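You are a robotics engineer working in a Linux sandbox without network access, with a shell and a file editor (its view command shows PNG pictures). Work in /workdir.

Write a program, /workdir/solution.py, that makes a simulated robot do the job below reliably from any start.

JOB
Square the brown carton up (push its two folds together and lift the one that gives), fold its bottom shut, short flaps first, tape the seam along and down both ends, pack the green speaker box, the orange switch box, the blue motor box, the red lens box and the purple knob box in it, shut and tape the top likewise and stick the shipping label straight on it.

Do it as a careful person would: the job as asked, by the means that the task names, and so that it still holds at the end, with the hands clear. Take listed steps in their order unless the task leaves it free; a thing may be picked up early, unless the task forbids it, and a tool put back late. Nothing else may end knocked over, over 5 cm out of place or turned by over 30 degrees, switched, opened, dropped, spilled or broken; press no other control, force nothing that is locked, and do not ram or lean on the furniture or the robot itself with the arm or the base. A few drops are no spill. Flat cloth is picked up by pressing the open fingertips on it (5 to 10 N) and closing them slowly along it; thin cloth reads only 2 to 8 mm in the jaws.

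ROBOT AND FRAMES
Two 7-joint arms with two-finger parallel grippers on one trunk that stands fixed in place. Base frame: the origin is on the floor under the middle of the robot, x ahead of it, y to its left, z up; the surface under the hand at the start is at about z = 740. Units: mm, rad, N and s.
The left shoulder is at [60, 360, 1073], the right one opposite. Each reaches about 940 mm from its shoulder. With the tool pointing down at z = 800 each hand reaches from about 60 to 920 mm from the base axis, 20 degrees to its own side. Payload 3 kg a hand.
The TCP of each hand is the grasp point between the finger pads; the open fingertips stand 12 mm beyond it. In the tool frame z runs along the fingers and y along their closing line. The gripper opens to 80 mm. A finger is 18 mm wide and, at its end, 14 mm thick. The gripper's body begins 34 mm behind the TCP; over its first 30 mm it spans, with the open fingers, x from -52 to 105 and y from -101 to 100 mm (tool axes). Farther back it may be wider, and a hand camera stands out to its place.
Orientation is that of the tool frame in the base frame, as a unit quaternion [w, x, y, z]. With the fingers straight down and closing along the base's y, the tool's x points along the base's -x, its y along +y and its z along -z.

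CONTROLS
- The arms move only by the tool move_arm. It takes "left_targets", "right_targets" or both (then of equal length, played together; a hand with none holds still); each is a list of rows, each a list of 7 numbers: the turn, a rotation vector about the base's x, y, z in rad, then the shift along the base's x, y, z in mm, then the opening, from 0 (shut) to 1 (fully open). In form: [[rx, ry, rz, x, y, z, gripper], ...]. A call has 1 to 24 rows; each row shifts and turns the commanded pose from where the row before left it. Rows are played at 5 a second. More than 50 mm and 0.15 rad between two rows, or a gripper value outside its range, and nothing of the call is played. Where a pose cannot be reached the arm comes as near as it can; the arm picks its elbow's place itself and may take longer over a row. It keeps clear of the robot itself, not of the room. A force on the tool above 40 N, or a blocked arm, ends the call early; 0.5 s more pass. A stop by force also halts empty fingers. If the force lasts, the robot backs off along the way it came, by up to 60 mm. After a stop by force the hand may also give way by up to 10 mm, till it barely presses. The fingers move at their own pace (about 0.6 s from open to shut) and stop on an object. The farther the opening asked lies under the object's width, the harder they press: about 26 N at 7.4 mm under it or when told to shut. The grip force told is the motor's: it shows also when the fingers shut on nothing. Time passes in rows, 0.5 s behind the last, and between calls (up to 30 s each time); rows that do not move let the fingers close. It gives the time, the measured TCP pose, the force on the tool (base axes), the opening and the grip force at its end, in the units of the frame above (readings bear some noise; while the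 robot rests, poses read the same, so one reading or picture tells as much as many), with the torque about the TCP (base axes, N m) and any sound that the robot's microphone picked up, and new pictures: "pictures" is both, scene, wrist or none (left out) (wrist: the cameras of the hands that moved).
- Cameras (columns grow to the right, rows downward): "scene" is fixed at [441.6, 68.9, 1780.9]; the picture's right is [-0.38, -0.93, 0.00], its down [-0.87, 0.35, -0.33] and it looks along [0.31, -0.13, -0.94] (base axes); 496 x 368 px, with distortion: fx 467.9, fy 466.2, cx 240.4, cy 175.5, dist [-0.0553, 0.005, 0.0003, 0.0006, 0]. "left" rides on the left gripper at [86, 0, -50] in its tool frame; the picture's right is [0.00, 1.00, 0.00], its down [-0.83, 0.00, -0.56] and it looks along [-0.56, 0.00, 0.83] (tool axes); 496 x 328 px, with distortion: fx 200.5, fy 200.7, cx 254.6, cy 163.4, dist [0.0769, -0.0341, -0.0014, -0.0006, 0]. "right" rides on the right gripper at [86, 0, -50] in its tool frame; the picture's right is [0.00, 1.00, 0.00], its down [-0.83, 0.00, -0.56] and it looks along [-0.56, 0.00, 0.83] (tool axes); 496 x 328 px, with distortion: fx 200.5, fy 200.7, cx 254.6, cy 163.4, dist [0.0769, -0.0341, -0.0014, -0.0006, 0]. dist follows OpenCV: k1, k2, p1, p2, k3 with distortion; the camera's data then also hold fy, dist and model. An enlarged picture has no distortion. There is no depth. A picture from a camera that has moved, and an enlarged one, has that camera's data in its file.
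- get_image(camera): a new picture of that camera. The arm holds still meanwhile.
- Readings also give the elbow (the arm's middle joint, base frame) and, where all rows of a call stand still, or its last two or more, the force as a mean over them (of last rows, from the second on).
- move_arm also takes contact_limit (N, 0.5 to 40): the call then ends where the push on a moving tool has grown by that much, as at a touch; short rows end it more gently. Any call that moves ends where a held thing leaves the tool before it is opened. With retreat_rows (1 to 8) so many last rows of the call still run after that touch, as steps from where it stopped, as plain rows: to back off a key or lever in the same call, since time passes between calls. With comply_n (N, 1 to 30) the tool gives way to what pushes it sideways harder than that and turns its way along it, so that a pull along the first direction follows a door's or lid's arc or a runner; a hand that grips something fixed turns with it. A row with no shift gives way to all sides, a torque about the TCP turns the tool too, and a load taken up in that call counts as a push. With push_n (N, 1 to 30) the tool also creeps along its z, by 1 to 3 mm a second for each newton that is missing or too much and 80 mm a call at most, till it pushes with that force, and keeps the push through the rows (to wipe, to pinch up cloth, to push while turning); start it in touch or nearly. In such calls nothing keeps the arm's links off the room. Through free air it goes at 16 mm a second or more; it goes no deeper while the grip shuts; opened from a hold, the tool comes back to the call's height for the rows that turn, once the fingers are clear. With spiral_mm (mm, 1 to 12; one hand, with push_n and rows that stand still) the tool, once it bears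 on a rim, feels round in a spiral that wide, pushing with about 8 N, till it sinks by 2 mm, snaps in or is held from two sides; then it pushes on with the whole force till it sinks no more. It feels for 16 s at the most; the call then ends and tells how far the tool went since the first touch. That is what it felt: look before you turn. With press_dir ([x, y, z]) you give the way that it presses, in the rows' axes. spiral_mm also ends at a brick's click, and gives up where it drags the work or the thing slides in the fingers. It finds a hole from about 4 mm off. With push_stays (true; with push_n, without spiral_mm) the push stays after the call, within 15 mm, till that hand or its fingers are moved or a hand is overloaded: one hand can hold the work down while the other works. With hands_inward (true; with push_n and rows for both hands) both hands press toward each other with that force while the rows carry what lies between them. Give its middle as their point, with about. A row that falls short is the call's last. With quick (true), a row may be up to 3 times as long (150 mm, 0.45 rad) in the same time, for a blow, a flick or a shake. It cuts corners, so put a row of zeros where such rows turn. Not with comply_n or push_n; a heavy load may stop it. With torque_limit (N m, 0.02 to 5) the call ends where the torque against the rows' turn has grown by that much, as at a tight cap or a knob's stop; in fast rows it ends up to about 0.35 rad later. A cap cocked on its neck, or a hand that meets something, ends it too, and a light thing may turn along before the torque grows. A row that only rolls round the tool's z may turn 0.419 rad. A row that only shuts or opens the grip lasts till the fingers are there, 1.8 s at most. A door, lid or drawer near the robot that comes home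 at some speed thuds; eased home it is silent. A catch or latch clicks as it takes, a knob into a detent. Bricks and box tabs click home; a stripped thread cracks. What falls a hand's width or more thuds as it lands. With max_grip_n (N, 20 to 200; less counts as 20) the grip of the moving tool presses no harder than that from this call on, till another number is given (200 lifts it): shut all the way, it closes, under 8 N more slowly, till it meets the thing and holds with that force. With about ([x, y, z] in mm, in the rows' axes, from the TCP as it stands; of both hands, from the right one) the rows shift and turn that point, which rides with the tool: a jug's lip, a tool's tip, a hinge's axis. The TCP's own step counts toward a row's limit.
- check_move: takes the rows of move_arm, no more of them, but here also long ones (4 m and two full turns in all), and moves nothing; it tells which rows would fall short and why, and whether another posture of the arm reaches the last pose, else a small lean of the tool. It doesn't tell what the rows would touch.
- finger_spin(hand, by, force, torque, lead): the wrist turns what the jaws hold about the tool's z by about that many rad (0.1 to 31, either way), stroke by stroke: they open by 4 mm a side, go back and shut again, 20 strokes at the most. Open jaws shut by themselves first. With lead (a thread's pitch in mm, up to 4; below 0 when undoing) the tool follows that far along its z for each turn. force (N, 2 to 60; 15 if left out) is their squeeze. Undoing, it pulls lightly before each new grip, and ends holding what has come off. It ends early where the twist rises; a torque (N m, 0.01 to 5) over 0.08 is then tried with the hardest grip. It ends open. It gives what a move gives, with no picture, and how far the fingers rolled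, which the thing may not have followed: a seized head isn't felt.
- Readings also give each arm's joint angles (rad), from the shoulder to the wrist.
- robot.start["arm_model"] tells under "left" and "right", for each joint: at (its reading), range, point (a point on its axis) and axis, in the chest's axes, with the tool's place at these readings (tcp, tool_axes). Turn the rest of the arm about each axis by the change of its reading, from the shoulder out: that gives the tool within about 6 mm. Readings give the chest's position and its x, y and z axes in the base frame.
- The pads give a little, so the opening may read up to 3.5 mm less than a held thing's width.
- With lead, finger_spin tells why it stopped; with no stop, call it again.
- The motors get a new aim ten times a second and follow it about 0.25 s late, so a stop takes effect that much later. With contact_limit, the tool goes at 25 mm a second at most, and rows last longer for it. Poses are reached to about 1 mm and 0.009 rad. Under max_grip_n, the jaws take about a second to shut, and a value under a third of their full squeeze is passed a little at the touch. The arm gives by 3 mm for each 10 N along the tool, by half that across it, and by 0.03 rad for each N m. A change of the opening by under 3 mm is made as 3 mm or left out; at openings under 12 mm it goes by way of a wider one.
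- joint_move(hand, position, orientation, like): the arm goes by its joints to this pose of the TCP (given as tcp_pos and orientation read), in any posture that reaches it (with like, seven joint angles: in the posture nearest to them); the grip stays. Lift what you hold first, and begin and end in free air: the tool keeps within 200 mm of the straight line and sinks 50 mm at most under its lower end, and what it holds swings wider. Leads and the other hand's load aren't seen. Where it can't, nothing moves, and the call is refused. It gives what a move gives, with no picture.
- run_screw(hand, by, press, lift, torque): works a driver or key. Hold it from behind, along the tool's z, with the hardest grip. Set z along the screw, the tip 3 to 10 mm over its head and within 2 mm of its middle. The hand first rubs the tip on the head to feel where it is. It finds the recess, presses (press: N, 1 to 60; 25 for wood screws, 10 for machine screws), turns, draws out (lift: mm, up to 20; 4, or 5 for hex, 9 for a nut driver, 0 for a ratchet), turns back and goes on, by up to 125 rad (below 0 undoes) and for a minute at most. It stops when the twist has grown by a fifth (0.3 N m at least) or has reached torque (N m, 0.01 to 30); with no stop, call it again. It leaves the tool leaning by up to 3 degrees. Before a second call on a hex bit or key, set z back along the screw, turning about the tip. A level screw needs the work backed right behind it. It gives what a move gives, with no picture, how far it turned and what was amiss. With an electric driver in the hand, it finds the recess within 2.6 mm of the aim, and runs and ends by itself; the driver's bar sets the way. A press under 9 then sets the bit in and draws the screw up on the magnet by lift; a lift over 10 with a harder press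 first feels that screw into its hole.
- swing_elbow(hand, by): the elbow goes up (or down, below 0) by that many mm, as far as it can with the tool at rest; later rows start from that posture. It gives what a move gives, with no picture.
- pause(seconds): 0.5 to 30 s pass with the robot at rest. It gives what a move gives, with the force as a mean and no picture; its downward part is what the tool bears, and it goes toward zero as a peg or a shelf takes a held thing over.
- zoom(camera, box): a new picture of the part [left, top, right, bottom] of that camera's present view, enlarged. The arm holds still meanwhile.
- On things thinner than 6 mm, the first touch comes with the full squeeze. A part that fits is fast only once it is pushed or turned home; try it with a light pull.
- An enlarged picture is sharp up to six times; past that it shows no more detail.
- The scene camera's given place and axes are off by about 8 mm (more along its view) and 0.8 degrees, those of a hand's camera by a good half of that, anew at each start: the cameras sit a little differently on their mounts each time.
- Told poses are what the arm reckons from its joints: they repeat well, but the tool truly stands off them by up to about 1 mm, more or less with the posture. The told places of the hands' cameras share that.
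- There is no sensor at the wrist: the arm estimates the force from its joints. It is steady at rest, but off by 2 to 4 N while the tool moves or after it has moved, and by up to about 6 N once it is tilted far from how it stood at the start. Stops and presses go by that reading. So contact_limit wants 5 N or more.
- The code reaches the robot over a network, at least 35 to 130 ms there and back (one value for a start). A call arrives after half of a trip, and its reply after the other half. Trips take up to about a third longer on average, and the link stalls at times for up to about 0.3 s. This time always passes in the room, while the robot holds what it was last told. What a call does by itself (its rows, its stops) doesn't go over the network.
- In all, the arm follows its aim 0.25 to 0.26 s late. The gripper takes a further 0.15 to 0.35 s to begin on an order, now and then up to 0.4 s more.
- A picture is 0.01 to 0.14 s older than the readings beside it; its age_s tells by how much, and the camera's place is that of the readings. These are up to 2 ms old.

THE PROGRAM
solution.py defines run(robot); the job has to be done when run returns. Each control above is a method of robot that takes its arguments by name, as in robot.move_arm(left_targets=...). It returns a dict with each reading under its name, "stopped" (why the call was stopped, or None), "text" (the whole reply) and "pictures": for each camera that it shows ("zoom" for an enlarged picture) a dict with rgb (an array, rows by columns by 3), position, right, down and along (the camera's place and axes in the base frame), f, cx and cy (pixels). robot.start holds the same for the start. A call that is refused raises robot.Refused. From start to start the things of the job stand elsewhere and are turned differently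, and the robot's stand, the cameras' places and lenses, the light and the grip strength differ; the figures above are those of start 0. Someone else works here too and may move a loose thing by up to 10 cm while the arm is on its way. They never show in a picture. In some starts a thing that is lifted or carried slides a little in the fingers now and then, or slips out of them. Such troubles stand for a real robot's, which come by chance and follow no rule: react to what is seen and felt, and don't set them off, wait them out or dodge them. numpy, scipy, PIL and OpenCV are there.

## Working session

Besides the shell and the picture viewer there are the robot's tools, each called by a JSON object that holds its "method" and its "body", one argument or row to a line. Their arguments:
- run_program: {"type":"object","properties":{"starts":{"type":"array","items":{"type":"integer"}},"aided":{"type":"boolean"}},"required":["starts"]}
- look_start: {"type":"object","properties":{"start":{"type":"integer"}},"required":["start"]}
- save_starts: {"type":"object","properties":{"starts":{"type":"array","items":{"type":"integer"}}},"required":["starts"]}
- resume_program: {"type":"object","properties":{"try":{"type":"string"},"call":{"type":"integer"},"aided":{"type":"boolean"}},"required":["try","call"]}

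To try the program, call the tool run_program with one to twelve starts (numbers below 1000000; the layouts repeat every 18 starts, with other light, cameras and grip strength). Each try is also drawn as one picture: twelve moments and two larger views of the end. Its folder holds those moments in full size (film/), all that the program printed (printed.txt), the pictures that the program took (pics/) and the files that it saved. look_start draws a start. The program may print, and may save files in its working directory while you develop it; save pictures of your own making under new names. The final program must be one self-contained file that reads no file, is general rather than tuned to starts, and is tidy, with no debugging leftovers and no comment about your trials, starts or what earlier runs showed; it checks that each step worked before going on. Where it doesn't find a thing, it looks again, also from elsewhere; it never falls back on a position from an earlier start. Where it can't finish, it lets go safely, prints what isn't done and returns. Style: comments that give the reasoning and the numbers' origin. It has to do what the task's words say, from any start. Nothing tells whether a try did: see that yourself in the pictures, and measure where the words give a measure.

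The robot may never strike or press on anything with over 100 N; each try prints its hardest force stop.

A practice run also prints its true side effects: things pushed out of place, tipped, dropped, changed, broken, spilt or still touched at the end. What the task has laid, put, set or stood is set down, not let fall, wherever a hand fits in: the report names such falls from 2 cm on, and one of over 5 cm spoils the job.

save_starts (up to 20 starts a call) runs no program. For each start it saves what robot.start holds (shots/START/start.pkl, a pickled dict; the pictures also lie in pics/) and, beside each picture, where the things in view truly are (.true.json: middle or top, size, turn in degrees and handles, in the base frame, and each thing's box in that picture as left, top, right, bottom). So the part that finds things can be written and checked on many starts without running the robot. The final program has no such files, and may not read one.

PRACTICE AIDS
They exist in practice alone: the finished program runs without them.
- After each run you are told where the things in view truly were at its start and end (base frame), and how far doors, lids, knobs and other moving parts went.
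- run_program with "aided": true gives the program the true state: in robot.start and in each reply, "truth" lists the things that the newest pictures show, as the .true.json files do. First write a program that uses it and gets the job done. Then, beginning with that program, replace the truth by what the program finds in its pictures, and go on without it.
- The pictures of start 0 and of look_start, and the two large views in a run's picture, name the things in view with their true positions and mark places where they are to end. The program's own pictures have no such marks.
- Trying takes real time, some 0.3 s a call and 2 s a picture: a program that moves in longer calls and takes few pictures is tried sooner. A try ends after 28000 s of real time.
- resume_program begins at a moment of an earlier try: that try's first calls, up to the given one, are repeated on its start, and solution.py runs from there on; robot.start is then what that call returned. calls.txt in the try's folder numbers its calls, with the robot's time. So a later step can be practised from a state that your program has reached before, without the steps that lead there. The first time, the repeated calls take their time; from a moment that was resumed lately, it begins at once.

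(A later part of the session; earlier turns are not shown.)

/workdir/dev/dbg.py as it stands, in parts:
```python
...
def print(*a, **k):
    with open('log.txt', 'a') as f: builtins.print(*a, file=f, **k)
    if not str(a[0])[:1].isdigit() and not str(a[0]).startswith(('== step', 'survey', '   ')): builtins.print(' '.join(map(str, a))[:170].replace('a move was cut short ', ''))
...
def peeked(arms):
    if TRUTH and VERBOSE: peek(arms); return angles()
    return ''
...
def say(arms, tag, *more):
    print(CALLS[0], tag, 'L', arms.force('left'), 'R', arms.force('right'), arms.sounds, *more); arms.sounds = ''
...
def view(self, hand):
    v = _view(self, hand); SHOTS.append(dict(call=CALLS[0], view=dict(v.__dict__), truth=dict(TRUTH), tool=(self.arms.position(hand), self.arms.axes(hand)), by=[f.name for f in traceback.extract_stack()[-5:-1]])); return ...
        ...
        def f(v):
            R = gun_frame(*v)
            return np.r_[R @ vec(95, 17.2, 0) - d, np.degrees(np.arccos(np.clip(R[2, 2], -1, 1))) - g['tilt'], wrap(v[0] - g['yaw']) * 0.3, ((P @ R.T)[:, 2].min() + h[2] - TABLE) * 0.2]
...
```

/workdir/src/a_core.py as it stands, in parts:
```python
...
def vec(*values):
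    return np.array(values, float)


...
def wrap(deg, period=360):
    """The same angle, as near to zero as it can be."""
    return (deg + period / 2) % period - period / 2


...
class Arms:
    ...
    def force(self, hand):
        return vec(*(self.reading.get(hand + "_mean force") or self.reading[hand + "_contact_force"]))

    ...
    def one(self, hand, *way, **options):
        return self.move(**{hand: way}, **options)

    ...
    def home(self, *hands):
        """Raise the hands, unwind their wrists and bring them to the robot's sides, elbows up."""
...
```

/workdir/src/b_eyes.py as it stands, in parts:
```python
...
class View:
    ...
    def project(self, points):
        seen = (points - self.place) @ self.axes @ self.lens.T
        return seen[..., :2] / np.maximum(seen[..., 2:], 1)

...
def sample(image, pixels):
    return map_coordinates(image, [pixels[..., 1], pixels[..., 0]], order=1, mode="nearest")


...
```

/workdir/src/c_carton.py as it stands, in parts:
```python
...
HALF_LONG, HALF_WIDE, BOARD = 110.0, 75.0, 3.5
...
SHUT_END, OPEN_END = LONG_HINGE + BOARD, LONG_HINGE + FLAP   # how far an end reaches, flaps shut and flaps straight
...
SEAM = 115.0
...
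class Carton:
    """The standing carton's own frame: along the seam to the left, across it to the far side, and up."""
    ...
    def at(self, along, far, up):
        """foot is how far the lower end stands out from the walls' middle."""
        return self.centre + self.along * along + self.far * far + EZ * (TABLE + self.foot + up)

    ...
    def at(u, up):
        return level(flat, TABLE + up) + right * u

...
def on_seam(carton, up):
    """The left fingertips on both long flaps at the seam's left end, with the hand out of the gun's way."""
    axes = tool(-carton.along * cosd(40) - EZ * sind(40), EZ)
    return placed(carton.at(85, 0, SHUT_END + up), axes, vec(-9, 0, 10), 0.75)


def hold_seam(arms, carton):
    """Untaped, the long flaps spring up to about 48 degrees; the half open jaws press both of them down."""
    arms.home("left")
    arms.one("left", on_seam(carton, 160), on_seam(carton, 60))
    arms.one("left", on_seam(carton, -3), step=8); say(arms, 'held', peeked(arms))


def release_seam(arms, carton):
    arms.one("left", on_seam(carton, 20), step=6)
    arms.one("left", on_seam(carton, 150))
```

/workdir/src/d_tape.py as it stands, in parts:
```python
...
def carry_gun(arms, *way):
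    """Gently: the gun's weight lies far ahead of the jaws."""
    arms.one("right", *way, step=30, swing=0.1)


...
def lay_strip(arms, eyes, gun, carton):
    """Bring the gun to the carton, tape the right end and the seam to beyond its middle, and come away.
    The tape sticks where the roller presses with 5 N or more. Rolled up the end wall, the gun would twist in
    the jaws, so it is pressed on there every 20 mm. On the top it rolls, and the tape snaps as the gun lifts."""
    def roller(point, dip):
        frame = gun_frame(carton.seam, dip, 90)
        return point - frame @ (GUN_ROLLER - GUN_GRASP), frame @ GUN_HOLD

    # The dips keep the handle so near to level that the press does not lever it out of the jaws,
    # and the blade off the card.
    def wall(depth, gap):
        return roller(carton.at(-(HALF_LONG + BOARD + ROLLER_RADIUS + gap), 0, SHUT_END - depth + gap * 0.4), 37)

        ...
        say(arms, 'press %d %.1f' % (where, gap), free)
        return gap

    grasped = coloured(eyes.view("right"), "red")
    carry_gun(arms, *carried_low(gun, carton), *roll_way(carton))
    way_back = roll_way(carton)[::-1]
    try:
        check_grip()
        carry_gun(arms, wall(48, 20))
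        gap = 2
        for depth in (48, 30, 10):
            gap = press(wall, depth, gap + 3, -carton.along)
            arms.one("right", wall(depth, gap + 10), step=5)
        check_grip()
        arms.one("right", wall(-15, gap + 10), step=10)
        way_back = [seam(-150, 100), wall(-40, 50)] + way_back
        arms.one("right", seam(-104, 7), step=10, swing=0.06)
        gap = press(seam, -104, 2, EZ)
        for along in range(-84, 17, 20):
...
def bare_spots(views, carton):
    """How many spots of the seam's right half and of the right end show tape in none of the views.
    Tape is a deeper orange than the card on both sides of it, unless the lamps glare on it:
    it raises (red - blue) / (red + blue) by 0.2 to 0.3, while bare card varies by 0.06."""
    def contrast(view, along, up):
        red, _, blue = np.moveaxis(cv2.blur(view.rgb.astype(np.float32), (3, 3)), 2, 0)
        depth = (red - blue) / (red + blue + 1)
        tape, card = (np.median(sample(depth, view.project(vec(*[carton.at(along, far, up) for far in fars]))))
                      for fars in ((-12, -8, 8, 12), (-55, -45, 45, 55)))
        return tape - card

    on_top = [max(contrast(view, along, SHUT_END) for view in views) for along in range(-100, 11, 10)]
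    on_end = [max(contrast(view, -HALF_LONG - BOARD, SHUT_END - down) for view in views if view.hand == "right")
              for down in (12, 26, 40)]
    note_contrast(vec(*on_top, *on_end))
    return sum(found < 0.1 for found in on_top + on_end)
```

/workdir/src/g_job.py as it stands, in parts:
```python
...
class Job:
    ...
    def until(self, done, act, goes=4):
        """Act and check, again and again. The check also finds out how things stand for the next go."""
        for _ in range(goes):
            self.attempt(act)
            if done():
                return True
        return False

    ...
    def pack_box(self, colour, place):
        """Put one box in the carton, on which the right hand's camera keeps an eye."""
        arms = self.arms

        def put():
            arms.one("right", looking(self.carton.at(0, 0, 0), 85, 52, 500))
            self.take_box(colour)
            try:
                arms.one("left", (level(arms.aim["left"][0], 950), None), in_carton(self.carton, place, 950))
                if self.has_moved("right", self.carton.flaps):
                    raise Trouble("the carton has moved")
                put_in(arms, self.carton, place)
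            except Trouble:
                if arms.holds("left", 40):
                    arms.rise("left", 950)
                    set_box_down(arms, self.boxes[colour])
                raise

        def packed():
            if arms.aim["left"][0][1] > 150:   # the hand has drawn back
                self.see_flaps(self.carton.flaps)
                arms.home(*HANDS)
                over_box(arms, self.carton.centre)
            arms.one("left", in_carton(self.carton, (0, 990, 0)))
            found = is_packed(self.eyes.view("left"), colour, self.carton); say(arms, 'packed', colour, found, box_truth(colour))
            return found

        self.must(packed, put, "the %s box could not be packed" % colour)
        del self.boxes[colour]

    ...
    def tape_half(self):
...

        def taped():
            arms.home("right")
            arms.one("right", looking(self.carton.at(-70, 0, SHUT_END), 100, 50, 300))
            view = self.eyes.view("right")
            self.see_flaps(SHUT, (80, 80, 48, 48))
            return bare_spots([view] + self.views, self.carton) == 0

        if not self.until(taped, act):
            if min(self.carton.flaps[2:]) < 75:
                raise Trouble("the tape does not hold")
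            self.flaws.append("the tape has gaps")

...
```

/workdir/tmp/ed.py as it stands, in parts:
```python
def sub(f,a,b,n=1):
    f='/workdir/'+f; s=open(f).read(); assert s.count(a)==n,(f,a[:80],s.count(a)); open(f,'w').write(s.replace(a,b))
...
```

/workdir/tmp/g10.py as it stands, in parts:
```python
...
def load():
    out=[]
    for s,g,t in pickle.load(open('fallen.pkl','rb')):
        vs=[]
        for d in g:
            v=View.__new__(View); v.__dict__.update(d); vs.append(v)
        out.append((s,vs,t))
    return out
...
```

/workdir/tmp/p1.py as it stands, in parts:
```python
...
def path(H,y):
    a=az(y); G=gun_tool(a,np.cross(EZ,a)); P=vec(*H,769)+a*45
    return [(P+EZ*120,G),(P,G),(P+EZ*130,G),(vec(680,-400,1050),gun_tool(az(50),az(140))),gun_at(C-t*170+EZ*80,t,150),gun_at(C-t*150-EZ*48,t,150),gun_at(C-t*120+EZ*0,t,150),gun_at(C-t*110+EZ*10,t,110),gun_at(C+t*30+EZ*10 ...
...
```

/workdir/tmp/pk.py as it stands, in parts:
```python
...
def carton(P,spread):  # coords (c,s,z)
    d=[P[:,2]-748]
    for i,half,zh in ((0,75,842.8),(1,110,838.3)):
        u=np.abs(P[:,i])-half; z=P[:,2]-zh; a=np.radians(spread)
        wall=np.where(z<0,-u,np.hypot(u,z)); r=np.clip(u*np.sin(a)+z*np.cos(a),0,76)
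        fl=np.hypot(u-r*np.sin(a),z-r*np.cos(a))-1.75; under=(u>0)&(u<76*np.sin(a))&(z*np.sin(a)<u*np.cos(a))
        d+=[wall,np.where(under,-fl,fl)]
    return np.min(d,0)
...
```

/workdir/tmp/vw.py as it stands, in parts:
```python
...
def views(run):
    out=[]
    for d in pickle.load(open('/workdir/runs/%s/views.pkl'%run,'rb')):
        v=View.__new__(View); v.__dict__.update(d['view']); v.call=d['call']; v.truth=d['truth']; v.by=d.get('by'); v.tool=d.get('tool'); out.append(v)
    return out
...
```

```bash
cd /workdir && cat tmp/tails.py tmp/ver.py tmp/vw.py tmp/ed.py dev/b.sh; ls runs | tail -30; cat dev/dbg.py
```

```text
import sys,re; sys.path.insert(0,'/workdir/tmp')
from vw import *
def tails(run):
    V=views(run); log=open('/workdir/runs/%s/log.txt'%run).read().split('\n'); st=pickle.load(open('/workdir/runs/%s/states.pkl'%run,'rb'))
    out=[]; presses=[]
    for i,l in enumerate(log):
        m=re.match(r'\d+ press (-?\d+) (\S+) .*',l)
        if m: presses.append(m[2].replace('.0','')+('' if 'rip' in l else '!'))
        m=re.match(r'(\d+) tape \[',l)
        if m and presses:
            c=int(m[1]); f=np.array(re.findall(r'\[([^]]*)\]',log[i-1])[2].split(),float)
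            v=[v for v in V if v.call<c and v.by and 'taped' in v.by and 'overview' not in v.by][-1]
            car=Carton(f,SEAM+wrap(f[2]-SEAM,180),OPEN_END if c<=st[6]['calls'] else SHUT_END)
            g=vec(*[[car.at(-HALF_LONG-BOARD,far,SHUT_END-d) for far in np.arange(-45,45,.8)] for d in np.arange(-10,100,.8)])
            px=v.project(g).astype(np.float32); im=cv2.remap(v.rgb,px[...,0],px[...,1],cv2.INTER_CUBIC)
            im=np.clip(im*1.6,0,255).astype(np.uint8)
            for d in range(0,100,20): cv2.line(im,(0,int((d+10)/.8)),(10,int((d+10)/.8)),(255,255,255))
            cv2.putText(im,run[9:],(30,118),0,.4,(255,255,0)); cv2.putText(im,' '.join(presses[:3]).replace('-',''),(2,132),0,.35,(255,255,0))
            out.append(im); presses=[]
    return out
ims=[]
for r in sys.argv[1:]: ims+=tails(r.split('/')[-1])[:4]
sheet(ims,12)
import pickle,sys,glob,numpy as np,cv2
def crop(v,c,half=170,out=(200,150)):
    P=np.array([[c[0]+dx,c[1]+dy,z] for dx in(-half,half) for dy in(-half,half) for z in (800,)])
    s=(np.array([c[0],c[1],820.])-v['place'])@v['axes']@v['lens'].T; u=s[:2]/s[2]; r=half*v['lens'][0,0]/s[2]*1.05
    M=np.array([[out[0]/2/r,0,out[0]/2-u[0]*out[0]/2/r],[0,out[0]/2/r,out[1]/2-u[1]*out[0]/2/r]])
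    return cv2.warpAffine(v['rgb'],M,out,flags=cv2.INTER_CUBIC)
rows=[]
for d in sys.argv[1:]:
    S=pickle.load(open(d+'/views.pkl','rb')); st=pickle.load(open(d+'/states.pkl','rb')); c=st[1]['spot']
    def last(k,n):
        end=st[k]['calls'] if k in st else 1e9
        return [s['view'] for s in S if s['call']<=end][-n:]
    ims=[crop(v,c,o) for v,o in zip(last(6,2)+last(9,3)[:1]+last(9,1)+last(12,2),(160,160,150,180,160,160))]
    r=np.hstack(ims); cv2.putText(r,d.split('start')[1],(2,14),0,0.5,(255,255,0),1); rows.append(r)
cv2.imwrite('/workdir/tmp/m.png',np.vstack(rows)[...,::-1])
import pickle,sys,time,numpy as np,cv2
for f in ('a_core','b_eyes','c_carton','d_tape','e_boxes','f_label'): exec(open('/workdir/src/%s.py'%f).read())
say=note_contrast=lambda *a:None
np.set_printoptions(precision=1,suppress=True,linewidth=200)
def views(run):
    out=[]
    for d in pickle.load(open('/workdir/runs/%s/views.pkl'%run,'rb')):
        v=View.__new__(View); v.__dict__.update(d['view']); v.call=d['call']; v.truth=d['truth']; v.by=d.get('by'); v.tool=d.get('tool'); out.append(v)
    return out
def sheet(ims,cols,name='/workdir/tmp/m.png',sc=1):
    ims=[np.dstack([i]*3) if i.ndim==2 else i for i in ims]; ims=ims+[np.zeros_like(ims[0])]*(-len(ims)%cols)
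    M=np.vstack([np.hstack(ims[i:i+cols]) for i in range(0,len(ims),cols)]).astype(np.uint8)
    cv2.imwrite(name,cv2.resize(M,None,fx=sc,fy=sc,interpolation=cv2.INTER_AREA if sc<1 else cv2.INTER_CUBIC)[:,:,::-1])
def sub(f,a,b,n=1):
    f='/workdir/'+f; s=open(f).read(); assert s.count(a)==n,(f,a[:80],s.count(a)); open(f,'w').write(s.replace(a,b))
def between(f,a,b,new):
    "replace from the start of a up to (not including) b"
    f='/workdir/'+f; s=open(f).read(); assert s.count(a)==1,(f,a,s.count(a)); i=s.index(a); j=s.index(b,i+len(a)) if b else len(s); open(f,'w').write(s[:i]+new+s[j:])
#!/bin/bash
# b.sh "args of drive" -> dev build of solution.py
cd /workdir; printf '\n\ndef run(robot):\n    drive(robot, %s)\n' "$1" > tmp/run.py
dev/mk.sh src/a_core.py src/b_eyes.py src/c_carton.py src/d_tape.py src/e_boxes.py src/f_label.py src/g_job.py dev/dbg.py ${2} tmp/run.py
071_start1020
071_start1022
071_start1024
071_start1028
071_start1032
071_start21
071_start26
071_start29
072_start1022
072_start1028
072_start21
072_start26
072_start29
073_start1020
073_start1022
074_start2016
074_start2017
074_start2018
074_start2020
074_start2022
074_start2023
074_start2025
074_start2026
074_start2029
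074_start2030
074_start2032
074_start2033
075_start2018
075_start2020
075_start2022


# ---- dev only
import pickle, os, traceback
np.set_printoptions(precision=1, suppress=True, linewidth=200)
EYES = []; TRUTH = {}; SHOTS = []; CALLS = [0]; VERBOSE = False
import builtins
def print(*a, **k):
    with open('log.txt', 'a') as f: builtins.print(*a, file=f, **k)
    if not str(a[0])[:1].isdigit() and not str(a[0]).startswith(('== step', 'survey', '   ')): builtins.print(' '.join(map(str, a))[:170].replace('a move was cut short ', ''))
_note = Arms.note
def note(self, reply):
    CALLS[0] += 1
    for t in reply.get('truth') or []: TRUTH[t['name']] = t
    if 'out of reach' in reply['text'] or reply.get('stopped'):
        print('   !', CALLS[0], (reply.get('stopped') or '')[:110], [l[l.find('row'):][:100] for l in reply['text'].split('\n') if 'out of reach' in l])
        for h in HANDS: print('     ', h, vec(*reply[h + '_tcp_pos']), 'F', vec(*reply[h + '_contact_force']), 'T', np.round(reply[h + '_torque'], 2), 'q', *np.round(reply[h + '_joint angles'], 2))
    return _note(self, reply)
Arms.note = note
_init = Arms.__init__
def init(self, robot):
    _init(self, robot)
    for t in robot.start.get('truth') or []: TRUTH[t['name']] = t
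    for h in HANDS:
        if robot.start[h + '_finger_force'] > 5: self.grip[h] = 0.0
Arms.__init__ = init
def angles():
    out = []
    for n, t in TRUTH.items():
        if 'now' in t and ('wall' not in n or 'left' in n): out.append(''.join(w[0] for w in n.replace('brown carton ', '').replace('back', 'Back').split()) + '=%d' % t['now'])
    c = TRUTH.get('brown carton')
    return ' '.join(sorted(out)) + (' | %s %s yaw %s' % (true_centre(), vec(*c['centre'][:2]), c['yaw']) if c else '')
def true_centre():
    a, b = TRUTH.get('brown carton'), TRUTH.get('brown carton back wall')
    return (vec(*a['centre']) + vec(*b['centre'])) / 2 if a and b else None
def peek(arms, cam='scene'):
    return arms.note(arms.robot.get_image(camera=cam))['pictures'][cam]
def peeked(arms):
    if TRUTH and VERBOSE: peek(arms); return angles()
    return ''
def J(arms, h): return np.array2string(np.array(arms.reading[h + '_joint angles']), precision=2)
def proj(pic, P):
    d = np.asarray(P, float) - pic['position']; z = d @ pic['along']; x = d @ pic['right'] / z; y = d @ pic['down'] / z
    k = pic.get('dist', np.zeros(5)); r2 = x * x + y * y; s = 1 + k[0] * r2 + k[1] * r2 * r2
    return np.stack([pic['f'] * x * s + pic['cx'], pic.get('fy', pic['f']) * y * s + pic['cy']], -1)
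def zoom(arms, P, size, cam='scene'):
    pic = peek(arms, cam); c = proj(pic, P); H, W = pic['rgb'].shape[:2]
    hh = size * H / W; l = min(max(c[0] - size / 2, 0), W - size); t = min(max(c[1] - hh / 2, 0), H - hh)
    arms.note(arms.robot.zoom(camera=cam, box=[int(l), int(t), int(l + size), int(t + hh)]))
def say(arms, tag, *more):
    print(CALLS[0], tag, 'L', arms.force('left'), 'R', arms.force('right'), arms.sounds, *more); arms.sounds = ''
def piv(arms):
    if not TRUTH: return ''
    peek(arms, 'right'); g = TRUTH['red tape gun']; M = GUN_HOLD @ arms.axes('right').T
    c = M @ (vec(*g['centre']) - arms.position('right')); h = M @ (vec(*g['handles'][0]) - arms.position('right')); d = c - h
    return 'piv %.1f h %s' % (np.degrees(np.arctan2(d[1], d[0])) - 10.3, h)
def gun_truth():
    g = TRUTH.get('red tape gun'); return g and vec(*g['handles'][0][:2], g['yaw'])
def box_truth(colour):
    for n, t in TRUTH.items():
        if n.startswith(colour) and n.endswith('box'): return vec(*t['centre'], t['yaw'], t['tilt'])
def check(tag, job):
    print(tag, 'label', job.label, TRUTH.get('shipping label', {}).get('centre'), 'gun', job.gun, gun_truth(), 'flat', job.flat, job.boxes)
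def lab(arms, cam='scene'):
    if not TRUTH: return ''
    if cam in HANDS: EYES[0].view(cam)
    elif cam: peek(arms, cam)
    t = TRUTH.get('shipping label'); return t and vec(*t['centre'], t['yaw'], t['tilt'])
_view = Eyes.view
def view(self, hand):
    v = _view(self, hand); SHOTS.append(dict(call=CALLS[0], view=dict(v.__dict__), truth=dict(TRUTH), tool=(self.arms.position(hand), self.arms.axes(hand)), by=[f.name for f in traceback.extract_stack()[-5:-1]])); return v
Eyes.view = view
def note_contrast(c): print(CALLS[0], 'tape', (c * 100).astype(int))
def drive(robot, first=0, last=99, state=None):
    job = Job(robot); states = {}; EYES.append(job.eyes)
    if state:
        old = pickle.load(open('/workdir/runs/%s/states.pkl' % state, 'rb'))[first] if isinstance(state, str) else state
        for k, v in old.items():
            if k == 'errors': job.eyes.errors = v
            elif k == 'gains': job.eyes.gains = v
            elif k == 'calls': CALLS[0] = v
            elif k == 'aim': job.arms.aim = v
            elif k == 'grip': job.arms.grip = v
            elif k == 'carton': job.carton = v and Carton(*v)
            else: setattr(job, k, v)
    try:
        for k, (_, step) in list(enumerate(job.steps()))[first:last]:
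            c = job.carton
            states[k] = pickle.loads(pickle.dumps(dict({n: v for n, v in job.__dict__.items() if n not in ('arms', 'eyes', 'views')}, errors=job.eyes.errors, gains=job.eyes.gains, calls=CALLS[0],
                aim=job.arms.aim, grip=job.arms.grip, carton=c and (c.centre, c.seam, c.foot, c.flaps))))
            print('== step', k, 'from call', CALLS[0], 't', job.arms.reading['t']); step()
    except Exception as e:
        print('TROUBLE', CALLS[0], repr(e)[:160], [(f.name, f.lineno) for f in traceback.extract_tb(e.__traceback__)][1:4])
    else:
        print('DONE', job.flaws, angles(), lab(job.arms, None))
        if last > 11: job.arms.draw_back(); job.arms.move(**{hand: [(None, None, 1.0)] for hand in HANDS})
    finally:
        pickle.dump(states, open('states.pkl', 'wb')); pickle.dump(SHOTS, open('views.pkl', 'wb'))
    return job

def true_fallen(g=None):
    g = g or TRUTH.get('red tape gun')
    if not g: return None
    h = vec(*g['handles'][0]); d = vec(*g['centre']) - h; best = None
    P = np.vstack([HANDLE, ROLL, disc(GUN_ROLLER, 12.5, (-26, 26)), block((70, 150), (-40, 30), (-29,))])
    for r in (1, 45, 89, 135, 179, -135, -89, -45):
        def f(v):
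            R = gun_frame(*v)
            return np.r_[R @ vec(95, 17.2, 0) - d, np.degrees(np.arccos(np.clip(R[2, 2], -1, 1))) - g['tilt'], wrap(v[0] - g['yaw']) * 0.3, ((P @ R.T)[:, 2].min() + h[2] - TABLE) * 0.2]
        o = least_squares(f, [g['yaw'], 0, r])
        if best is None or o.cost < best.cost: best = o
    return np.r_[h, wrap(best.x)]
def hang(arms):
    if not TRUTH: return ''
    peek(arms); g = TRUTH['red tape gun']; return vec(*g['centre']) - vec(*g['handles'][0]), g['tilt'], arms.width('right')
```

```bash
cd /workdir && cat src/b_eyes.py
```

```text
# ---------------------------------------------------------------- seeing

CAMERA, CAMERA_LEAN = vec(86, 0, -50), 34.2   # a hand camera's place on the tool, and its lean toward the fingers


def looking(target, bearing, tilt, distance):
    """The waypoint from which a hand's camera faces a bearing and sees a point, tilt degrees off plumb."""
    sight = heading(bearing) * sind(tilt) - EZ * cosd(tilt)
    return placed(target - sight * distance, upright(-heading(bearing), CAMERA_LEAN - tilt), CAMERA, 1.0)


class View:
    """One picture of a hand's camera, freed of distortion."""

    def __init__(self, hand, picture):
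        self.hand = hand
        self.lens = np.array([[picture["f"], 0, picture["cx"]], [0, picture["fy"], picture["cy"]], [0, 0, 1]])
        self.rgb = cv2.undistort(np.asarray(picture["rgb"]), self.lens, vec(*picture["dist"]))
        self.told = vec(*picture["position"]), np.column_stack([picture[k] for k in ("right", "down", "along")])
        self.place, self.axes = self.told
        # Known pixels: inside the picture and clear of the open fingers in its lowest third.
        self.known = cv2.erode(self.rgb.any(axis=2).astype(np.uint8), np.ones((5, 5)), borderValue=0) > 0
        for side in (1, -1):
            finger = vec((68, 64), (112, 64), (215, 175), (110, 175), (68, 110)) * (side, 1) + self.lens[:2, 2]
            self.known &= cv2.fillPoly(np.zeros(self.known.shape), [finger.astype(np.int32)], 1) == 0

    def mount(self, error):
        """Allow for how the camera sits on its mount: a shift and a turn, in its own axes."""
        place, axes = self.told
        self.place, self.axes = place + axes @ error[:3], axes @ Rotation.from_rotvec(error[3:]).as_matrix()
        return self

    def balance(self, gains):
        self.rgb = np.clip(self.rgb * gains, 0, 255).astype(np.uint8)
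        return self

    def project(self, points):
        seen = (points - self.place) @ self.axes @ self.lens.T
        return seen[..., :2] / np.maximum(seen[..., 2:], 1)

    def rays(self, pixels):
        return np.c_[pixels, np.ones(len(pixels))] @ np.linalg.inv(self.lens).T @ self.axes.T

    def on_level(self, pixels, z):
        """Where the pixels' rays come down to a height."""
        rays = self.rays(pixels)
        return self.place + rays * (z - self.place[2]) / np.minimum(rays[:, 2:], -0.05)


def white_balance(views):
    """The gains for red, green and blue that make the table a plain mid grey in one camera's views.
    Of what lies in the table's plane, the bluer half is bare table and the rest mostly card."""
    table, seen = block(range(580, 841, 8), range(-650, 421, 8), (TABLE,)), []
    for view in views:
        pixels = view.project(table)
        pixels = pixels[sample(np.pad(view.known, 1) * 1.0, pixels + 1) > 0.99].astype(int)
        seen.append(cv2.blur(view.rgb, (5, 5))[pixels[:, 1], pixels[:, 0]] + 0.5)
    seen = np.vstack(seen)
    warmth = seen[:, 0] / seen[:, 2]
    seen = seen[warmth < np.median(warmth)]
    return 95 / np.median(seen[:, 1]) / np.median(seen / seen[:, 1:2], axis=0)


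def calibrate(views):
    """How both cameras sit on their mounts. Two rays to one spot of the room must meet."""
    sift, spots = cv2.SIFT_create(contrastThreshold=0.02), []
    for view in views:
        keys, looks = sift.detectAndCompute(cv2.cvtColor(view.rgb, cv2.COLOR_RGB2GRAY), view.known.astype(np.uint8))
        spots.append((vec(*[key.pt for key in keys]), looks))
    pairs = []
    for i, j in itertools.combinations(range(len(views)), 2):
        same = np.array([(a.queryIdx, a.trainIdx) for a, b in cv2.BFMatcher().knnMatch(spots[i][1], spots[j][1], k=2)
                         if a.distance < 0.75 * b.distance])
        if len(same) > 5:
            pairs.append((views[i], views[j], spots[i][0][same[:, 0]], spots[j][0][same[:, 1]]))
    # The mounts are good to about 3 mm and 0.3 degrees on each axis: that is the unit of the unknowns.
    spread = np.repeat([3, np.radians(0.3)], 3)

    def misses(errors):
        for view in views:
            view.mount(errors.reshape(2, 6)[HANDS.index(view.hand)] * spread)
        pixels = []
        for one, other, here, there in pairs:
            a, b, base = one.rays(here), other.rays(there), unit(other.place - one.place)
            slope = np.hypot(np.linalg.norm(np.cross(base, a), axis=1), np.linalg.norm(np.cross(base, b), axis=1))
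            pixels.append(np.cross(a, b) @ base / slope * one.lens[0, 0])
        return np.concatenate(pixels)

    # False pairs miss by many pixels; they lose their weight as the scale shrinks.
    errors = np.zeros(12)
    for scale in (2, 1, 0.4):
        weights = 1 / (1 + (misses(errors) / scale) ** 2)
        errors = least_squares(lambda e: np.r_[misses(e) * weights / scale / 2, e], errors).x
    misses(errors)
    return dict(zip(HANDS, errors.reshape(2, 6) * spread))


# Hue (degrees, from and to) and saturation (percent, from and to) of each colour after the white balance.
# Orange and brown share their hues; the card is the duller one.
COLOURS = {"green": (95, 165, 30, 100), "orange": (12, 26, 58, 100), "blue": (205, 242, 38, 100),
           "red": (-18, 11, 42, 100), "purple": (252, 305, 28, 100), "brown": (20, 42, 32, 100)}


def coloured(view, colour):
    hue, saturation, value = np.moveaxis(cv2.cvtColor(cv2.GaussianBlur(view.rgb, (3, 3), 0.7).astype(np.float32),
                                                      cv2.COLOR_RGB2HSV), 2, 0)
    first, last, least, most = COLOURS[colour]
    return ((hue - first) % 360 < last - first) & (least < saturation * 100) & (saturation * 100 <= most) & (value > 22)


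def blobs(mask, smallest=25):
    """The outer contours of the mask's patches of at least so many pixels."""
    closed = cv2.morphologyEx(mask.astype(np.uint8), cv2.MORPH_CLOSE, np.ones((3, 3)))
    found = cv2.findContours(closed, cv2.RETR_EXTERNAL, cv2.CHAIN_APPROX_NONE)[0]
    return [blob for blob in found if cv2.contourArea(blob) >= smallest]


def filled(view, shapes):
    mask = np.zeros(view.known.shape, np.uint8)
    for shape in shapes:
        cv2.fillPoly(mask, [shape], 1)
    return mask


def silhouette(view, corners):
    return filled(view, [cv2.convexHull(view.project(corners).astype(np.int32))]) & view.known


def in_sight(view, corners):
    """How much of a convex thing is inside the picture and clear of the fingers."""
    area = cv2.contourArea(cv2.convexHull(view.project(corners).astype(np.float32)))
    return min(1.0, np.sum(silhouette(view, corners)) / area)


def share_of(mask, view, corners):
    """How much of a convex thing's silhouette the mask covers."""
    inside = silhouette(view, corners)
    return np.sum(inside & mask) / (np.sum(inside) + 1)


def depth_map(mask):
    """For each pixel, how far inside the mask it lies; below zero outside."""
    inside, outside = (cv2.distanceTransform(m, cv2.DIST_L2, cv2.DIST_MASK_PRECISE) for m in (mask, 1 - mask))
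    return np.clip(inside.astype(float) - outside + 0.5 - mask, -60, 60)


def sample(image, pixels):
    return map_coordinates(image, [pixels[..., 1], pixels[..., 0]], order=1, mode="nearest")


def outline(view, parts):
    """Points on the outline of a thing made of convex parts, as weights on the parts' corners."""
    pixels = view.project(np.vstack(parts))
    corner, weights, hulls, first = np.eye(len(pixels)), [], [], 0
    for part in parts:
        hull = first + cv2.convexHull(pixels[first:first + len(part)].astype(np.float32), returnPoints=False)[:, 0]
        hulls.append(np.round(pixels[hull]).astype(np.int32))
        for a, b in zip(hull, np.roll(hull, 1)):
            count = int(min(np.linalg.norm(pixels[a] - pixels[b]), 400) / 3) + 1
            weights += [corner[a] * t + corner[b] * (1 - t) for t in (np.arange(count) + 0.5) / count]
        first += len(part)
    weights = np.array(weights)
    at, whole = view.project(weights @ np.vstack(parts)), filled(view, blobs(filled(view, hulls)))
    return weights[(sample(depth_map(whole), at) < 1.6) & (sample(view.known * 1.0, at) > 0.99)]


def fit(views, masks, shape, guess, scales=(6, 2, 1)):
    """Lay the outline of shape(numbers) on the edge of the masks.
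    Gives the numbers, and the share of the outline that lies within 2 pixels of an edge."""
    maps, numbers = [depth_map(mask) for mask in masks], np.r_[guess, 0.0]
    for scale in scales:
        outlines = [outline(view, shape(numbers[:-1])) for view in views]
        if sum(map(len, outlines)) < 15:
            return guess, 0.0

        def misses(values):
            # The last number takes up the blur, which makes a mask a little too fat or too thin.
            corners = np.vstack(shape(values[:-1]))
            off = [sample(depths, view.project(weights @ corners)) - np.tanh(values[-1])
                   for view, depths, weights in zip(views, maps, outlines)]
            return np.concatenate(off + [(values - np.r_[guess, 0]) * 0.01])

        found = least_squares(misses, numbers, loss="cauchy", f_scale=scale, max_nfev=25)
        numbers = found.x
    return numbers[:-1], float(np.mean(abs(found.fun[:-len(numbers)]) < 2))


def block(xs, ys, zs):
    """Every point with one of the xs, one of the ys and one of the zs: from two of each, a block's corners."""
    return vec(*itertools.product(xs, ys, zs))


def posed(parts, x, y, yaw):
    return [part @ turn(EZ, yaw).T + (x, y, 0) for part in parts]


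def best_fit(views, masks, shape, guesses, enough=0.85):
    """The best fit from several first guesses, which are tried until one is good enough."""
    best = None, 0.0
    for guess in guesses:
        best = best_of([best, fit(views, masks, shape, vec(*guess))])
        if best[1] > enough:
            break
    return best


def best_of(fits):
    """Of several (numbers, share), the one with the greatest share."""
    return max(fits, key=lambda found: found[1], default=(None, 0.0))


def middle_of(view, blob, z):
    moments = cv2.moments(blob)
    return view.on_level(vec((moments["m10"], moments["m01"])) / moments["m00"], z)[0]


class Eyes:
    """Takes pictures with the hands' cameras."""

    def __init__(self, arms):
        self.arms = arms
        self.errors = {hand: np.zeros(6) for hand in HANDS}
        self.gains = {hand: np.ones(3) for hand in HANDS}

    def view(self, hand):
        picture = self.arms.call("get_image", camera=hand)["pictures"][hand]
        return View(hand, picture).mount(self.errors[hand]).balance(self.gains[hand])

    def survey(self):
        """Look over the whole table with both hands, and calibrate their cameras on the way."""
        def pose(hand, x, y, z, bearing, tilt, distance):
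            return looking(vec(x, y * SIDE[hand], z), bearing * SIDE[hand], tilt, distance)

        # Five views for each hand fan out from its own side, over the back of the table, to its middle.
        # They overlap widely, which the calibration needs.
        stops = ((800, 330, 740, 35, 35, 430), (760, 260, 740, 0, 30, 480), (900, 150, 800, 0, 55, 400),
                 (820, 60, 740, -40, 35, 430), (760, 40, 740, -80, 30, 400))
        for hand in reversed(HANDS):
            self.arms.posture(hand, *pose(hand, *stops[0])[:2], (0.15, 0.25, 0.05, 1.8, 0, 1.05, 0.8))
        views = []
        for stop in stops:
            self.arms.move(**both(pose, stop))
            views += [self.view(hand) for hand in HANDS]
        self.errors = calibrate(views)
        self.gains = {hand: white_balance([view for view in views if view.hand == hand]) for hand in HANDS}
        return [view.balance(self.gains[view.hand]) for view in views]

    def overview(self, point, bearing, tilt):
        """Raise the hands and look at a point from its left and its right."""
        self.arms.home(*HANDS)
        self.arms.move(**{hand: [looking(point, -bearing * SIDE[hand], tilt, 400)] for hand in HANDS}, may_stop=True)
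        return [self.view(hand) for hand in HANDS]

    def search(self, hand, finder, near, name, good=0.8):
        """Look toward a place, from one side after another, until the finder is sure.
        Every view is well off plumb: from straight above, the lamps' glare washes out colours."""
        best = None, 0.0
        for twist, tilt, distance in ((0, 36, 330), (-35, 36, 330), (30, 45, 360), (-10, 30, 520)):
            bearing = bearing_of(near - SHOULDER[hand]) + twist * SIDE[hand]
            self.arms.rise(hand, 960, 1.0)
            self.arms.posture(hand, *looking(near, bearing, tilt, distance)[:2], HOME_JOINTS, may_stop=True)
            view = self.view(hand)
            best = best_of([best, finder(view)]); say(self.arms, 'search', name, best)
            if best[1] > good:
                break
            if best[1] > 0.3:
                near = level(best[0], near[2])
        if best[1] < 0.5:
            raise Trouble("the %s is not to be seen" % name)
        return best[0], view
```

```bash
cd /workdir && cat > tmp/q1.py <<'EOF'
import sys,re; sys.path.insert(0,'/workdir/tmp')
from vw import *
def contrast(view, carton, along, up):
    red, _, blue = np.moveaxis(cv2.blur(view.rgb.astype(np.float32), (3, 3)), 2, 0)
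    depth = (red - blue) / (red + blue + 1)
    tape, card = (np.median(sample(depth, view.project(vec(*[carton.at(along, far, up) for far in fars]))))
                  for fars in ((-12, -8, 8, 12), (-55, -45, 45, 55)))
    return tape - card
for r in sys.argv[1:]:
    run=r.split('/')[-1]
    V=views(run); log=open('/workdir/runs/%s/log.txt'%run).read().split('\n'); st=pickle.load(open('/workdir/runs/%s/states.pkl'%run,'rb'))
    presses=[]
    for i,l in enumerate(log):
        m=re.match(r'\d+ press (-?\d+) (\S+) .*',l)
        if m: presses.append(m[2].replace('.0','')+('' if 'rip' in l else '!'))
        m=re.match(r'(\d+) tape \[',l)
        if m and presses:
            c=int(m[1]); f=np.array(re.findall(r'\[([^]]*)\]',log[i-1])[2].split(),float)
            vs=[v for v in V if v.call<=c and v.hand=='right'][-2:]
            car=Carton(f,SEAM+wrap(f[2]-SEAM,180),OPEN_END if c<=st[6]['calls'] else SHUT_END)
            print(run[9:],'B' if c<=st[6]['calls'] else 'T',[int(100*max(contrast(v,car,-HALF_LONG-BOARD,SHUT_END-d) for v in vs)) for d in (10,12,26,30,40,46,48,50,52,56)],presses); presses=[]
EOF
python3 tmp/q1.py runs/074_start*
```

```text
2016 B [26, 26, 25, 25, 25, 25, 25, 25, 25, 22] ['-16!', '-13', '-13', '-10!']
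2016 B [27, 26, 25, 25, 26, 25, 25, 25, 25, 23] ['-16!', '-13', '-14.5', '-7!']
2016 T [25, 24, 23, 22, 22, 21, 21, 21, 21, 22] ['-1', '-5.5', '-4', '-4']
2016 T [26, 24, 23, 22, 22, 22, 22, 21, 21, 20] ['-2.5', '-4', '-4', '-4']
2017 B [26, 26, 25, 24, 25, 24, 24, 24, 23, 18] ['-16!', '-13', '-10', '-2.5']
2017 B [26, 26, 25, 25, 13, 3, 2, 2, 2, 2] ['-16!', '-13', '-11.5', '-2.5']
2017 T [22, 22, 21, 21, 21, 21, 20, 20, 20, 19] ['-7', '-8.5', '-8.5', '-2.5']
2017 T [3, 3, 2, 3, 4, 4, 8, 12, 17, 23] ['-16!', '-16!', '-16!', '-14.5!']
2017 T [23, 22, 21, 21, 20, 20, 20, 20, 20, 19] ['-5.5', '-7', '-7', '-4']
2018 B [27, 27, 25, 25, 25, 25, 25, 25, 25, 22] ['-7', '-8.5', '-7', '-4']
2018 B [27, 26, 25, 24, 25, 24, 23, 23, 23, 22] ['-5.5', '-5.5', '-7', '-2.5']
2018 T [24, 21, 20, 20, 19, 20, 20, 21, 22, 22] ['-7', '-8.5', '-7', '-5.5']
2018 T [24, 22, 20, 20, 19, 19, 19, 19, 18, 19] ['-5.5', '-4', '-4', '-5.5']
2020 B [28, 28, 27, 27, 27, 26, 26, 26, 25, 21] ['-16!', '-13', '-11.5', '-4']
2020 B [26, 26, 25, 25, 17, 3, 1, 1, 1, 1] ['-16!', '-13', '-13', '-4']
2020 T [23, 23, 18, 14, 14, 14, 14, 14, 14, 13] ['-7', '-8.5', '-8.5', '-4']
2020 T [26, 25, 24, 24, 23, 23, 22, 22, 22, 22] ['-7', '-7', '-7', '-4']
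2022 B [24, 24, 22, 21, 22, 22, 22, 22, 22, 18] ['-16!', '-13', '-10', '-7!']
2022 B [23, 24, 23, 22, 10, 4, 4, 3, 3, 2] ['-13!', '-10', '-8.5', '-2.5']
2022 T [21, 21, 19, 19, 19, 20, 21, 21, 21, 23] ['-8.5', '-8.5', '-8.5', '-1']
2022 T [21, 21, 22, 21, 20, 20, 20, 20, 19, 20] ['-5.5', '-5.5', '-7', '-2.5']
2023 B [24, 23, 22, 22, 24, 22, 22, 22, 23, 21] ['-5.5', '-7', '-7', '-2.5']
2023 B [25, 24, 23, 23, 23, 22, 22, 21, 22, 21] ['-16!', '-13', '-10', '-7!']
2023 T [22, 22, 22, 20, 21, 23, 23, 23, 24, 25] ['-5.5', '-5.5', '-5.5', '-2.5']
2023 T [24, 23, 21, 21, 20, 20, 20, 20, 20, 21] ['-4', '-4', '-4', '-2.5']
2025 B [28, 29, 28, 27, 25, 27, 27, 27, 26, 19] ['-16!', '-13', '-11.5', '-5.5!']
2025 B [25, 25, 27, 26, 25, 24, 24, 24, 24, 18] ['-16!', '-16!', '-13', '-5.5!']
2025 T [22, 23, 21, 22, 20, 22, 22, 22, 22, 23] ['-5.5', '-5.5', '-5.5', '-4']
2025 T [23, 23, 23, 22, 21, 22, 22, 21, 21, 21] ['-4', '-4', '-4', '-4']
2026 B [25, 24, 23, 24, 24, 23, 22, 22, 22, 20] ['-7', '-7', '-7', '-4']
2026 B [24, 23, 22, 23, 23, 22, 22, 23, 23, 19] ['-7', '-7', '-8.5', '-2.5']
2026 T [24, 22, 20, 21, 19, 20, 20, 20, 21, 22] ['-7', '-7', '-7', '-5.5']
2026 T [24, 22, 20, 20, 19, 19, 19, 19, 19, 18] ['-5.5', '-5.5', '-5.5', '-4']
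2029 B [31, 30, 30, 28, 30, 29, 29, 29, 29, 28] ['-7', '-7', '-7', '-4']
2029 B [29, 29, 28, 29, 29, 28, 28, 28, 28, 27] ['-16!', '-13', '-13', '-8.5!']
2029 T [28, 27, 27, 26, 26, 25, 25, 26, 26, 26] ['-5.5', '-5.5', '-5.5', '-4']
2029 T [30, 28, 29, 27, 26, 26, 26, 26, 26, 25] ['-5.5', '-5.5', '-5.5', '-4']
2030 B [26, 25, 26, 25, 25, 24, 23, 23, 23, 21] ['-8.5', '-8.5', '-10', '-5.5']
2030 B [25, 24, 27, 25, 15, 4, 3, 3, 3, 2] ['-16!', '-13', '-11.5', '-4']
2030 T [24, 23, 22, 22, 21, 22, 23, 23, 23, 21] ['-8.5', '-8.5', '-10', '-5.5']
2030 T [24, 22, 21, 21, 19, 20, 20, 21, 21, 20] ['-7', '-7', '-5.5', '-4']
2032 B [25, 24, 24, 24, 24, 24, 24, 24, 24, 22] ['-8.5', '-10', '-7', '-4']
2032 B [24, 24, 23, 23, 24, 23, 23, 23, 23, 20] ['-16!', '-13', '-11.5', '-4']
2032 T [24, 24, 22, 21, 21, 21, 21, 21, 21, 21] ['-7', '-8.5', '-7', '-5.5']
2032 T [25, 26, 23, 23, 22, 21, 21, 21, 21, 21] ['-5.5', '-5.5', '-7', '-5.5']
2033 B [28, 27, 28, 27, 27, 27, 27, 27, 26, 23] ['-5.5', '-5.5', '-7', '-4']
2033 B [28, 28, 25, 24, 26, 24, 24, 25, 25, 22] ['-5.5', '-7', '-7', '-2.5']
2033 T [27, 26, 24, 24, 23, 24, 24, 24, 24, 24] ['-5.5', '-5.5', '-5.5', '-4']
2033 T [28, 27, 25, 24, 23, 23, 23, 23, 23, 22] ['-1', '-4', '-4', '-4']
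```

```bash
cd /workdir && cp -r src tmp/src_ctx11 && python3 - <<'EOF'
import sys; sys.path.insert(0,'tmp')
from ed import *
sub('src/d_tape.py','carry_gun(arms, wall(48, 20))','carry_gun(arms, wall(42, 20))')
sub('src/d_tape.py','for depth in (48, 30, 10):','for depth in (42, 25, 7):')
sub('src/d_tape.py','for down in (12, 26, 40)]','for down in (10, 30, 50)]')
sub('src/d_tape.py','''    the jaws, so it is pressed on there every 20 mm. On the top it rolls, and the tape snaps as the gun lifts."""''',
'''    the jaws, so it is pressed on there three times, for 20 mm each. On the top it rolls, and the tape snaps
    as the gun lifts."""''')
sub('src/c_carton.py','''    """Untaped, the long flaps spring up to about 48 degrees; the half open jaws press both of them down."""
    arms.home("left")
    arms.one("left", on_seam(carton, 160), on_seam(carton, 60))
    arms.one("left", on_seam(carton, -3), step=8); say(arms, 'held', peeked(arms))
''','''    """Untaped, the long flaps spring up to about 48 degrees; the half open jaws press both of them down.
    They press with 9 N or more, so that the carton does not slide from the gun's push on its end."""
    arms.home("left")
    arms.one("left", on_seam(carton, 160), on_seam(carton, 60))
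    free = arms.force("left")[2]
    for up in (-3, -5, -7):
        arms.one("left", on_seam(carton, up), step=8); say(arms, 'held', up, free, peeked(arms))
        if arms.force("left")[2] - free > 9:
            break
''')
sub('src/g_job.py','if not self.until(taped, act):','if not self.until(taped, act, 9):')
sub('src/g_job.py','''"the %s box could not be packed" % colour)''','''"the %s box could not be packed" % colour, 6)''')
EOF
grep -n "held\|press " runs/074_start2017/log.txt | head -40; cat tmp/p5.py
```

```text
119:267 held L [0.8 0.4 7.6] R [ 0.3  0.5 -0.9]  
123:   ! 280 stopped in row 6 (right hand): the held thing left the tool; the commanded pose is now the measured one []
130:Drawing back: a move was cut short (stopped in row 6 (right hand): the held thing left the tool; the commanded pose is now the measured one)
133:333 held L [1.2 2.8 6.6] R [ 0.7  0.5 -0.2]  
137:   ! 346 stopped in row 16 (right hand): the held thing left the tool; the commanded pose is now the measured one []
144:Drawing back: a move was cut short (stopped in row 16 (right hand): the held thing left the tool; the commanded pose is now the measured one)
147:400 held L [-0.6  0.5  7.2] R [ 0.7  0.8 -1.2]  
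152:432 press 48 -16.0 L [-0.8  3.   7.6] R [ 4.3 -6.5 -4.7]  -1.5254575799091328
153:435 press 30 -13.0 L [1.5 2.7 8.2] R [ 1.3 -3.1 -5.1] heard: rip 0.22683889520390207
154:438 press 10 -10.0 L [0.4 3.4 9. ] R [ 1.8 -2.2 -6.9] heard: rip -1.5007590844586307
156:447 press -104 -2.5 L [2.5 1.2 5.9] R [ 0.3  1.8 -2. ] heard: rip -5.4
169:522 held L [0.5 2.1 6.9] R [ 1.5 -0.1 -1.1]  
173:   ! 535 stopped in row 22 (right hand): the held thing left the tool; the commanded pose is now the measured one []
180:Drawing back: a move was cut short (stopped in row 22 (right hand): the held thing left the tool; the commanded pose is now the measured one)
183:589 held L [ 1.4 -0.1  6.2] R [ 0.6  0.  -1.1]  
187:   ! 603 stopped in row 12 (right hand): the held thing left the tool; the commanded pose is now the measured one []
197:Drawing back: a move was cut short (stopped in row 12 (right hand): the held thing left the tool; the commanded pose is now the measured one)
200:679 held L [-0.7  1.3  5.4] R [ 0.2 -0.6 -1.3]  
205:711 press 48 -16.0 L [-1.6  3.2  5.6] R [ 4.8 -5.6 -5.4]  -1.3517096095266894
206:714 press 30 -13.0 L [0.5 1.3 5.2] R [ 3.1 -3.  -6. ] heard: rip 0.3221310347194239
207:718 press 10 -11.5 L [0.3 1.6 5.2] R [ 1.3 -0.9 -5.1] heard: rip -2.114496353114285
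209:727 press -104 -2.5 L [0.7 0.8 4.5] R [ 0.   1.1 -2. ] heard: rip -5.0
265:964 held L [0.8 0.8 8.6] R [ 0.3  0.1 -0.9]  
269:   ! 977 stopped in row 18 (right hand): the held thing left the tool; the commanded pose is now the measured one []
276:Drawing back: a move was cut short (stopped in row 18 (right hand): the held thing left the tool; the commanded pose is now the measured one)
279:1031 held L [ 0.1 -0.5  6.6] R [ 0.9  0.8 -0.1]  
291:1105 held L [-0.6 -0.4  6.4] R [ 0.7  0.2 -1. ]  
296:1131 press 48 -7.0 L [-0.6  0.4  5.3] R [ 1.2 -2.  -5.5] heard: rip -2.427045310118838
297:1137 press 30 -8.5 L [-0.6  0.4  5.3] R [ 2.  -1.  -5.6] heard: rip -2.11851812183125
298:1142 press 10 -8.5 L [-0.4  0.4  5.1] R [ 2.3 -0.6 -5.1] heard: rip -3.008754155338545
300:1151 press -104 -2.5 L [1.  0.5 3.1] R [ 1.3  2.6 -0.7] heard: rip -5.4
313:1226 held L [-0.7  0.8  0.9] R [ 1.7  1.  -1.7]  
318:1258 press 48 -16.0 L [-0.7  0.6  3. ] R [ 1.7 -1.  -5.6]  -3.166406227697138
319:1263 press 30 -16.0 L [-0.8  0.3  3.2] R [ 1.8 -1.5 -6.1]  -2.1912394070273304
320:1268 press 10 -16.0 L [-0.5  0.5  2.3] R [ 1.7 -1.1 -5.6]  -2.525370774327676
322:1285 press -104 -14.5 L [-0.4  0.7  2.3] R [ 1.2 -3.2  5.8]  -5.8
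343:1352 held L [0.9 1.  2.5] R [ 0.2  0.2 -1.5]  
348:1377 press 48 -5.5 L [1.  1.5 2.6] R [ 1.8 -1.1 -5.7] heard: rip -1.4204813850527136
349:1383 press 30 -7.0 L [0.7 1.5 2.9] R [ 2.6 -1.2 -5.6] heard: rip -3.088150607322157
350:1388 press 10 -7.0 L [0.8 1.5 2.9] R [ 2.6 -1.1 -4.8] heard: rip -2.8398793525426234
import sys; sys.path.insert(0,'/workdir/dev'); sys.path.insert(0,'/workdir/tmp')
from mock import *
import mock, lay
import pickle
GUN={}
for s in range(12):
    for d in pickle.load(open('/workdir/runs/056_start%d/shots.pkl'%s,'rb')):
        for t in d['truth'].values():
            if 'gun' in t['name']: GUN[s]=(*t['handles'][0][:2],t['yaw'])
def setup(s=12,gun=None,spotx=None):
    g=load(*['src/%s.py'%f for f in ('a_core','b_eyes','c_carton','d_tape','e_boxes','f_label','g_job')])
    for n in ('peeked','piv','gun_truth','box_truth','check','lab'): g[n]=lambda *a:''
    T=lay.load(s); vec=g['vec']; m=Mock(); job=g['Job'](m)
    g['Eyes'].view=lambda self,h:type('V',(),dict(hand=h,balance=lambda s,x:s))(); g['white_balance']=lambda v:1; g['calibrate']=lambda v:None
    def survey():
        job.eyes.survey()
        job.boxes={n.split()[0]:vec(*t['centre'][:2],t['yaw']) for n,t in T.items() if n.endswith(' box')}
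        job.gun=vec(*(gun or GUN.get(s,(585,-438,10)))); job.flat=vec(*T['brown carton']['centre'][:2],T['brown carton']['yaw']); job.label=vec(*T['shipping label']['centre'][:2],T['shipping label']['yaw']+90)
        job.spot=vec(spotx or np.clip(job.label[0]-235,630,660),-5,0)
    job.survey=survey
    g['find_box']=lambda v,c,*a:(job.boxes[c],1); g['hang']=g['true_fallen']=g['angles']=lambda *a:0; g['coloured']=lambda *a:np.ones(3,bool); g['note_contrast']=lambda *a:0; g['find_label']=lambda v,*a:(np.r_[0,0,job.carton.seam] if a else job.label,1); g['find_gun']=lambda v:(job.gun,1); g['find_card']=lambda v,sh,guess:(guess,1)
    g['still_there']=g['is_packed']=lambda *a:True; g['bare_spots']=lambda *a:0
    def width(h):
        n=[f.name for f in traceback.extract_stack()]
        return 3.2 if 'pinch_card' in n else 22 if h=='right' and 'tape_half' in n else .4 if 'put_label' in n else 0 if 'draw_back' in n else 48
    job.arms.width=width
    class Rip(str):
        def __contains__(s,x): return True
    note=job.arms.note
    def note2(r): r=note(r); job.arms.sounds=Rip(); return r
    job.arms.note=note2
    return g,m,job
if __name__=='__main__':
    g,m,job=setup(int(sys.argv[1]))
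    for k,(nm,st) in enumerate(job.steps()):
        n=len(m.log); st(); L=m.log; m.log=L[n:]; print('== step',k,nm,len(m.log),'calls t',int(m.t)); m.report(cl=30); m.log=L
```

```bash
cd /workdir && python3 tmp/p5.py 12 2>&1 | tail -32; python3 dev/final.py; dev/b.sh "0, 99"; tail -3 solution.py
```

```text
== step 0 find the things 7 calls t 12
== step 1 make room for the carton 35 calls t 76
== step 2 square the carton up 42 calls t 200
== step 3 stand it bottom up 13 calls t 230
== step 4 fold its bottom shut 17 calls t 301
== step 5 tape its bottom 150 calls t 604
== step 6 turn it over 39 calls t 686
tip_over:241 clear 213 (37,37) | l mar 0.12(q5) sig 0.223 err 0 ey 273 low 814 [ 0.35  0.46  0.17  2.53 -2.74  1.46  1.44] | r mar 0.09(q5) sig 0.221 err 0 ey 280 low 814 [ 0.31  0.46  0.18  2.54 -2.77  1.46  1.44]
tip_over:242 clear 147 (37,37) | l mar 0.13(q5) sig 0.223 err 0 ey 271 low 814 [ 0.38  0.49  0.21  2.48 -2.68  1.45  1.4 ] | r mar 0.11(q5) sig 0.221 err 0 ey 278 low 814 [ 0.34  0.48  0.22  2.49 -2.7   1.46  1.4 ]
== step 7 spread its top flaps 12 calls t 728
== step 8 pack the five boxes 91 calls t 882
== step 9 fold its top shut 24 calls t 966
== step 10 tape its top 150 calls t 1270
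== step 11 stick the label on 41 calls t 1361
press_label:67 clear 22 (37,23) | l mar 0.83(q6) sig 0.113 err 0 ey 271 low 910 [ 0.33  0.54  0.31  2.    1.77  0.26 -2.28]
undefined: []
unused: ['_', 'run']
1948 lines; longest 125 ; over 130: 0
words: ['start', 'runs', 'run']

def run(robot):
    drive(robot, 0, 99)
```

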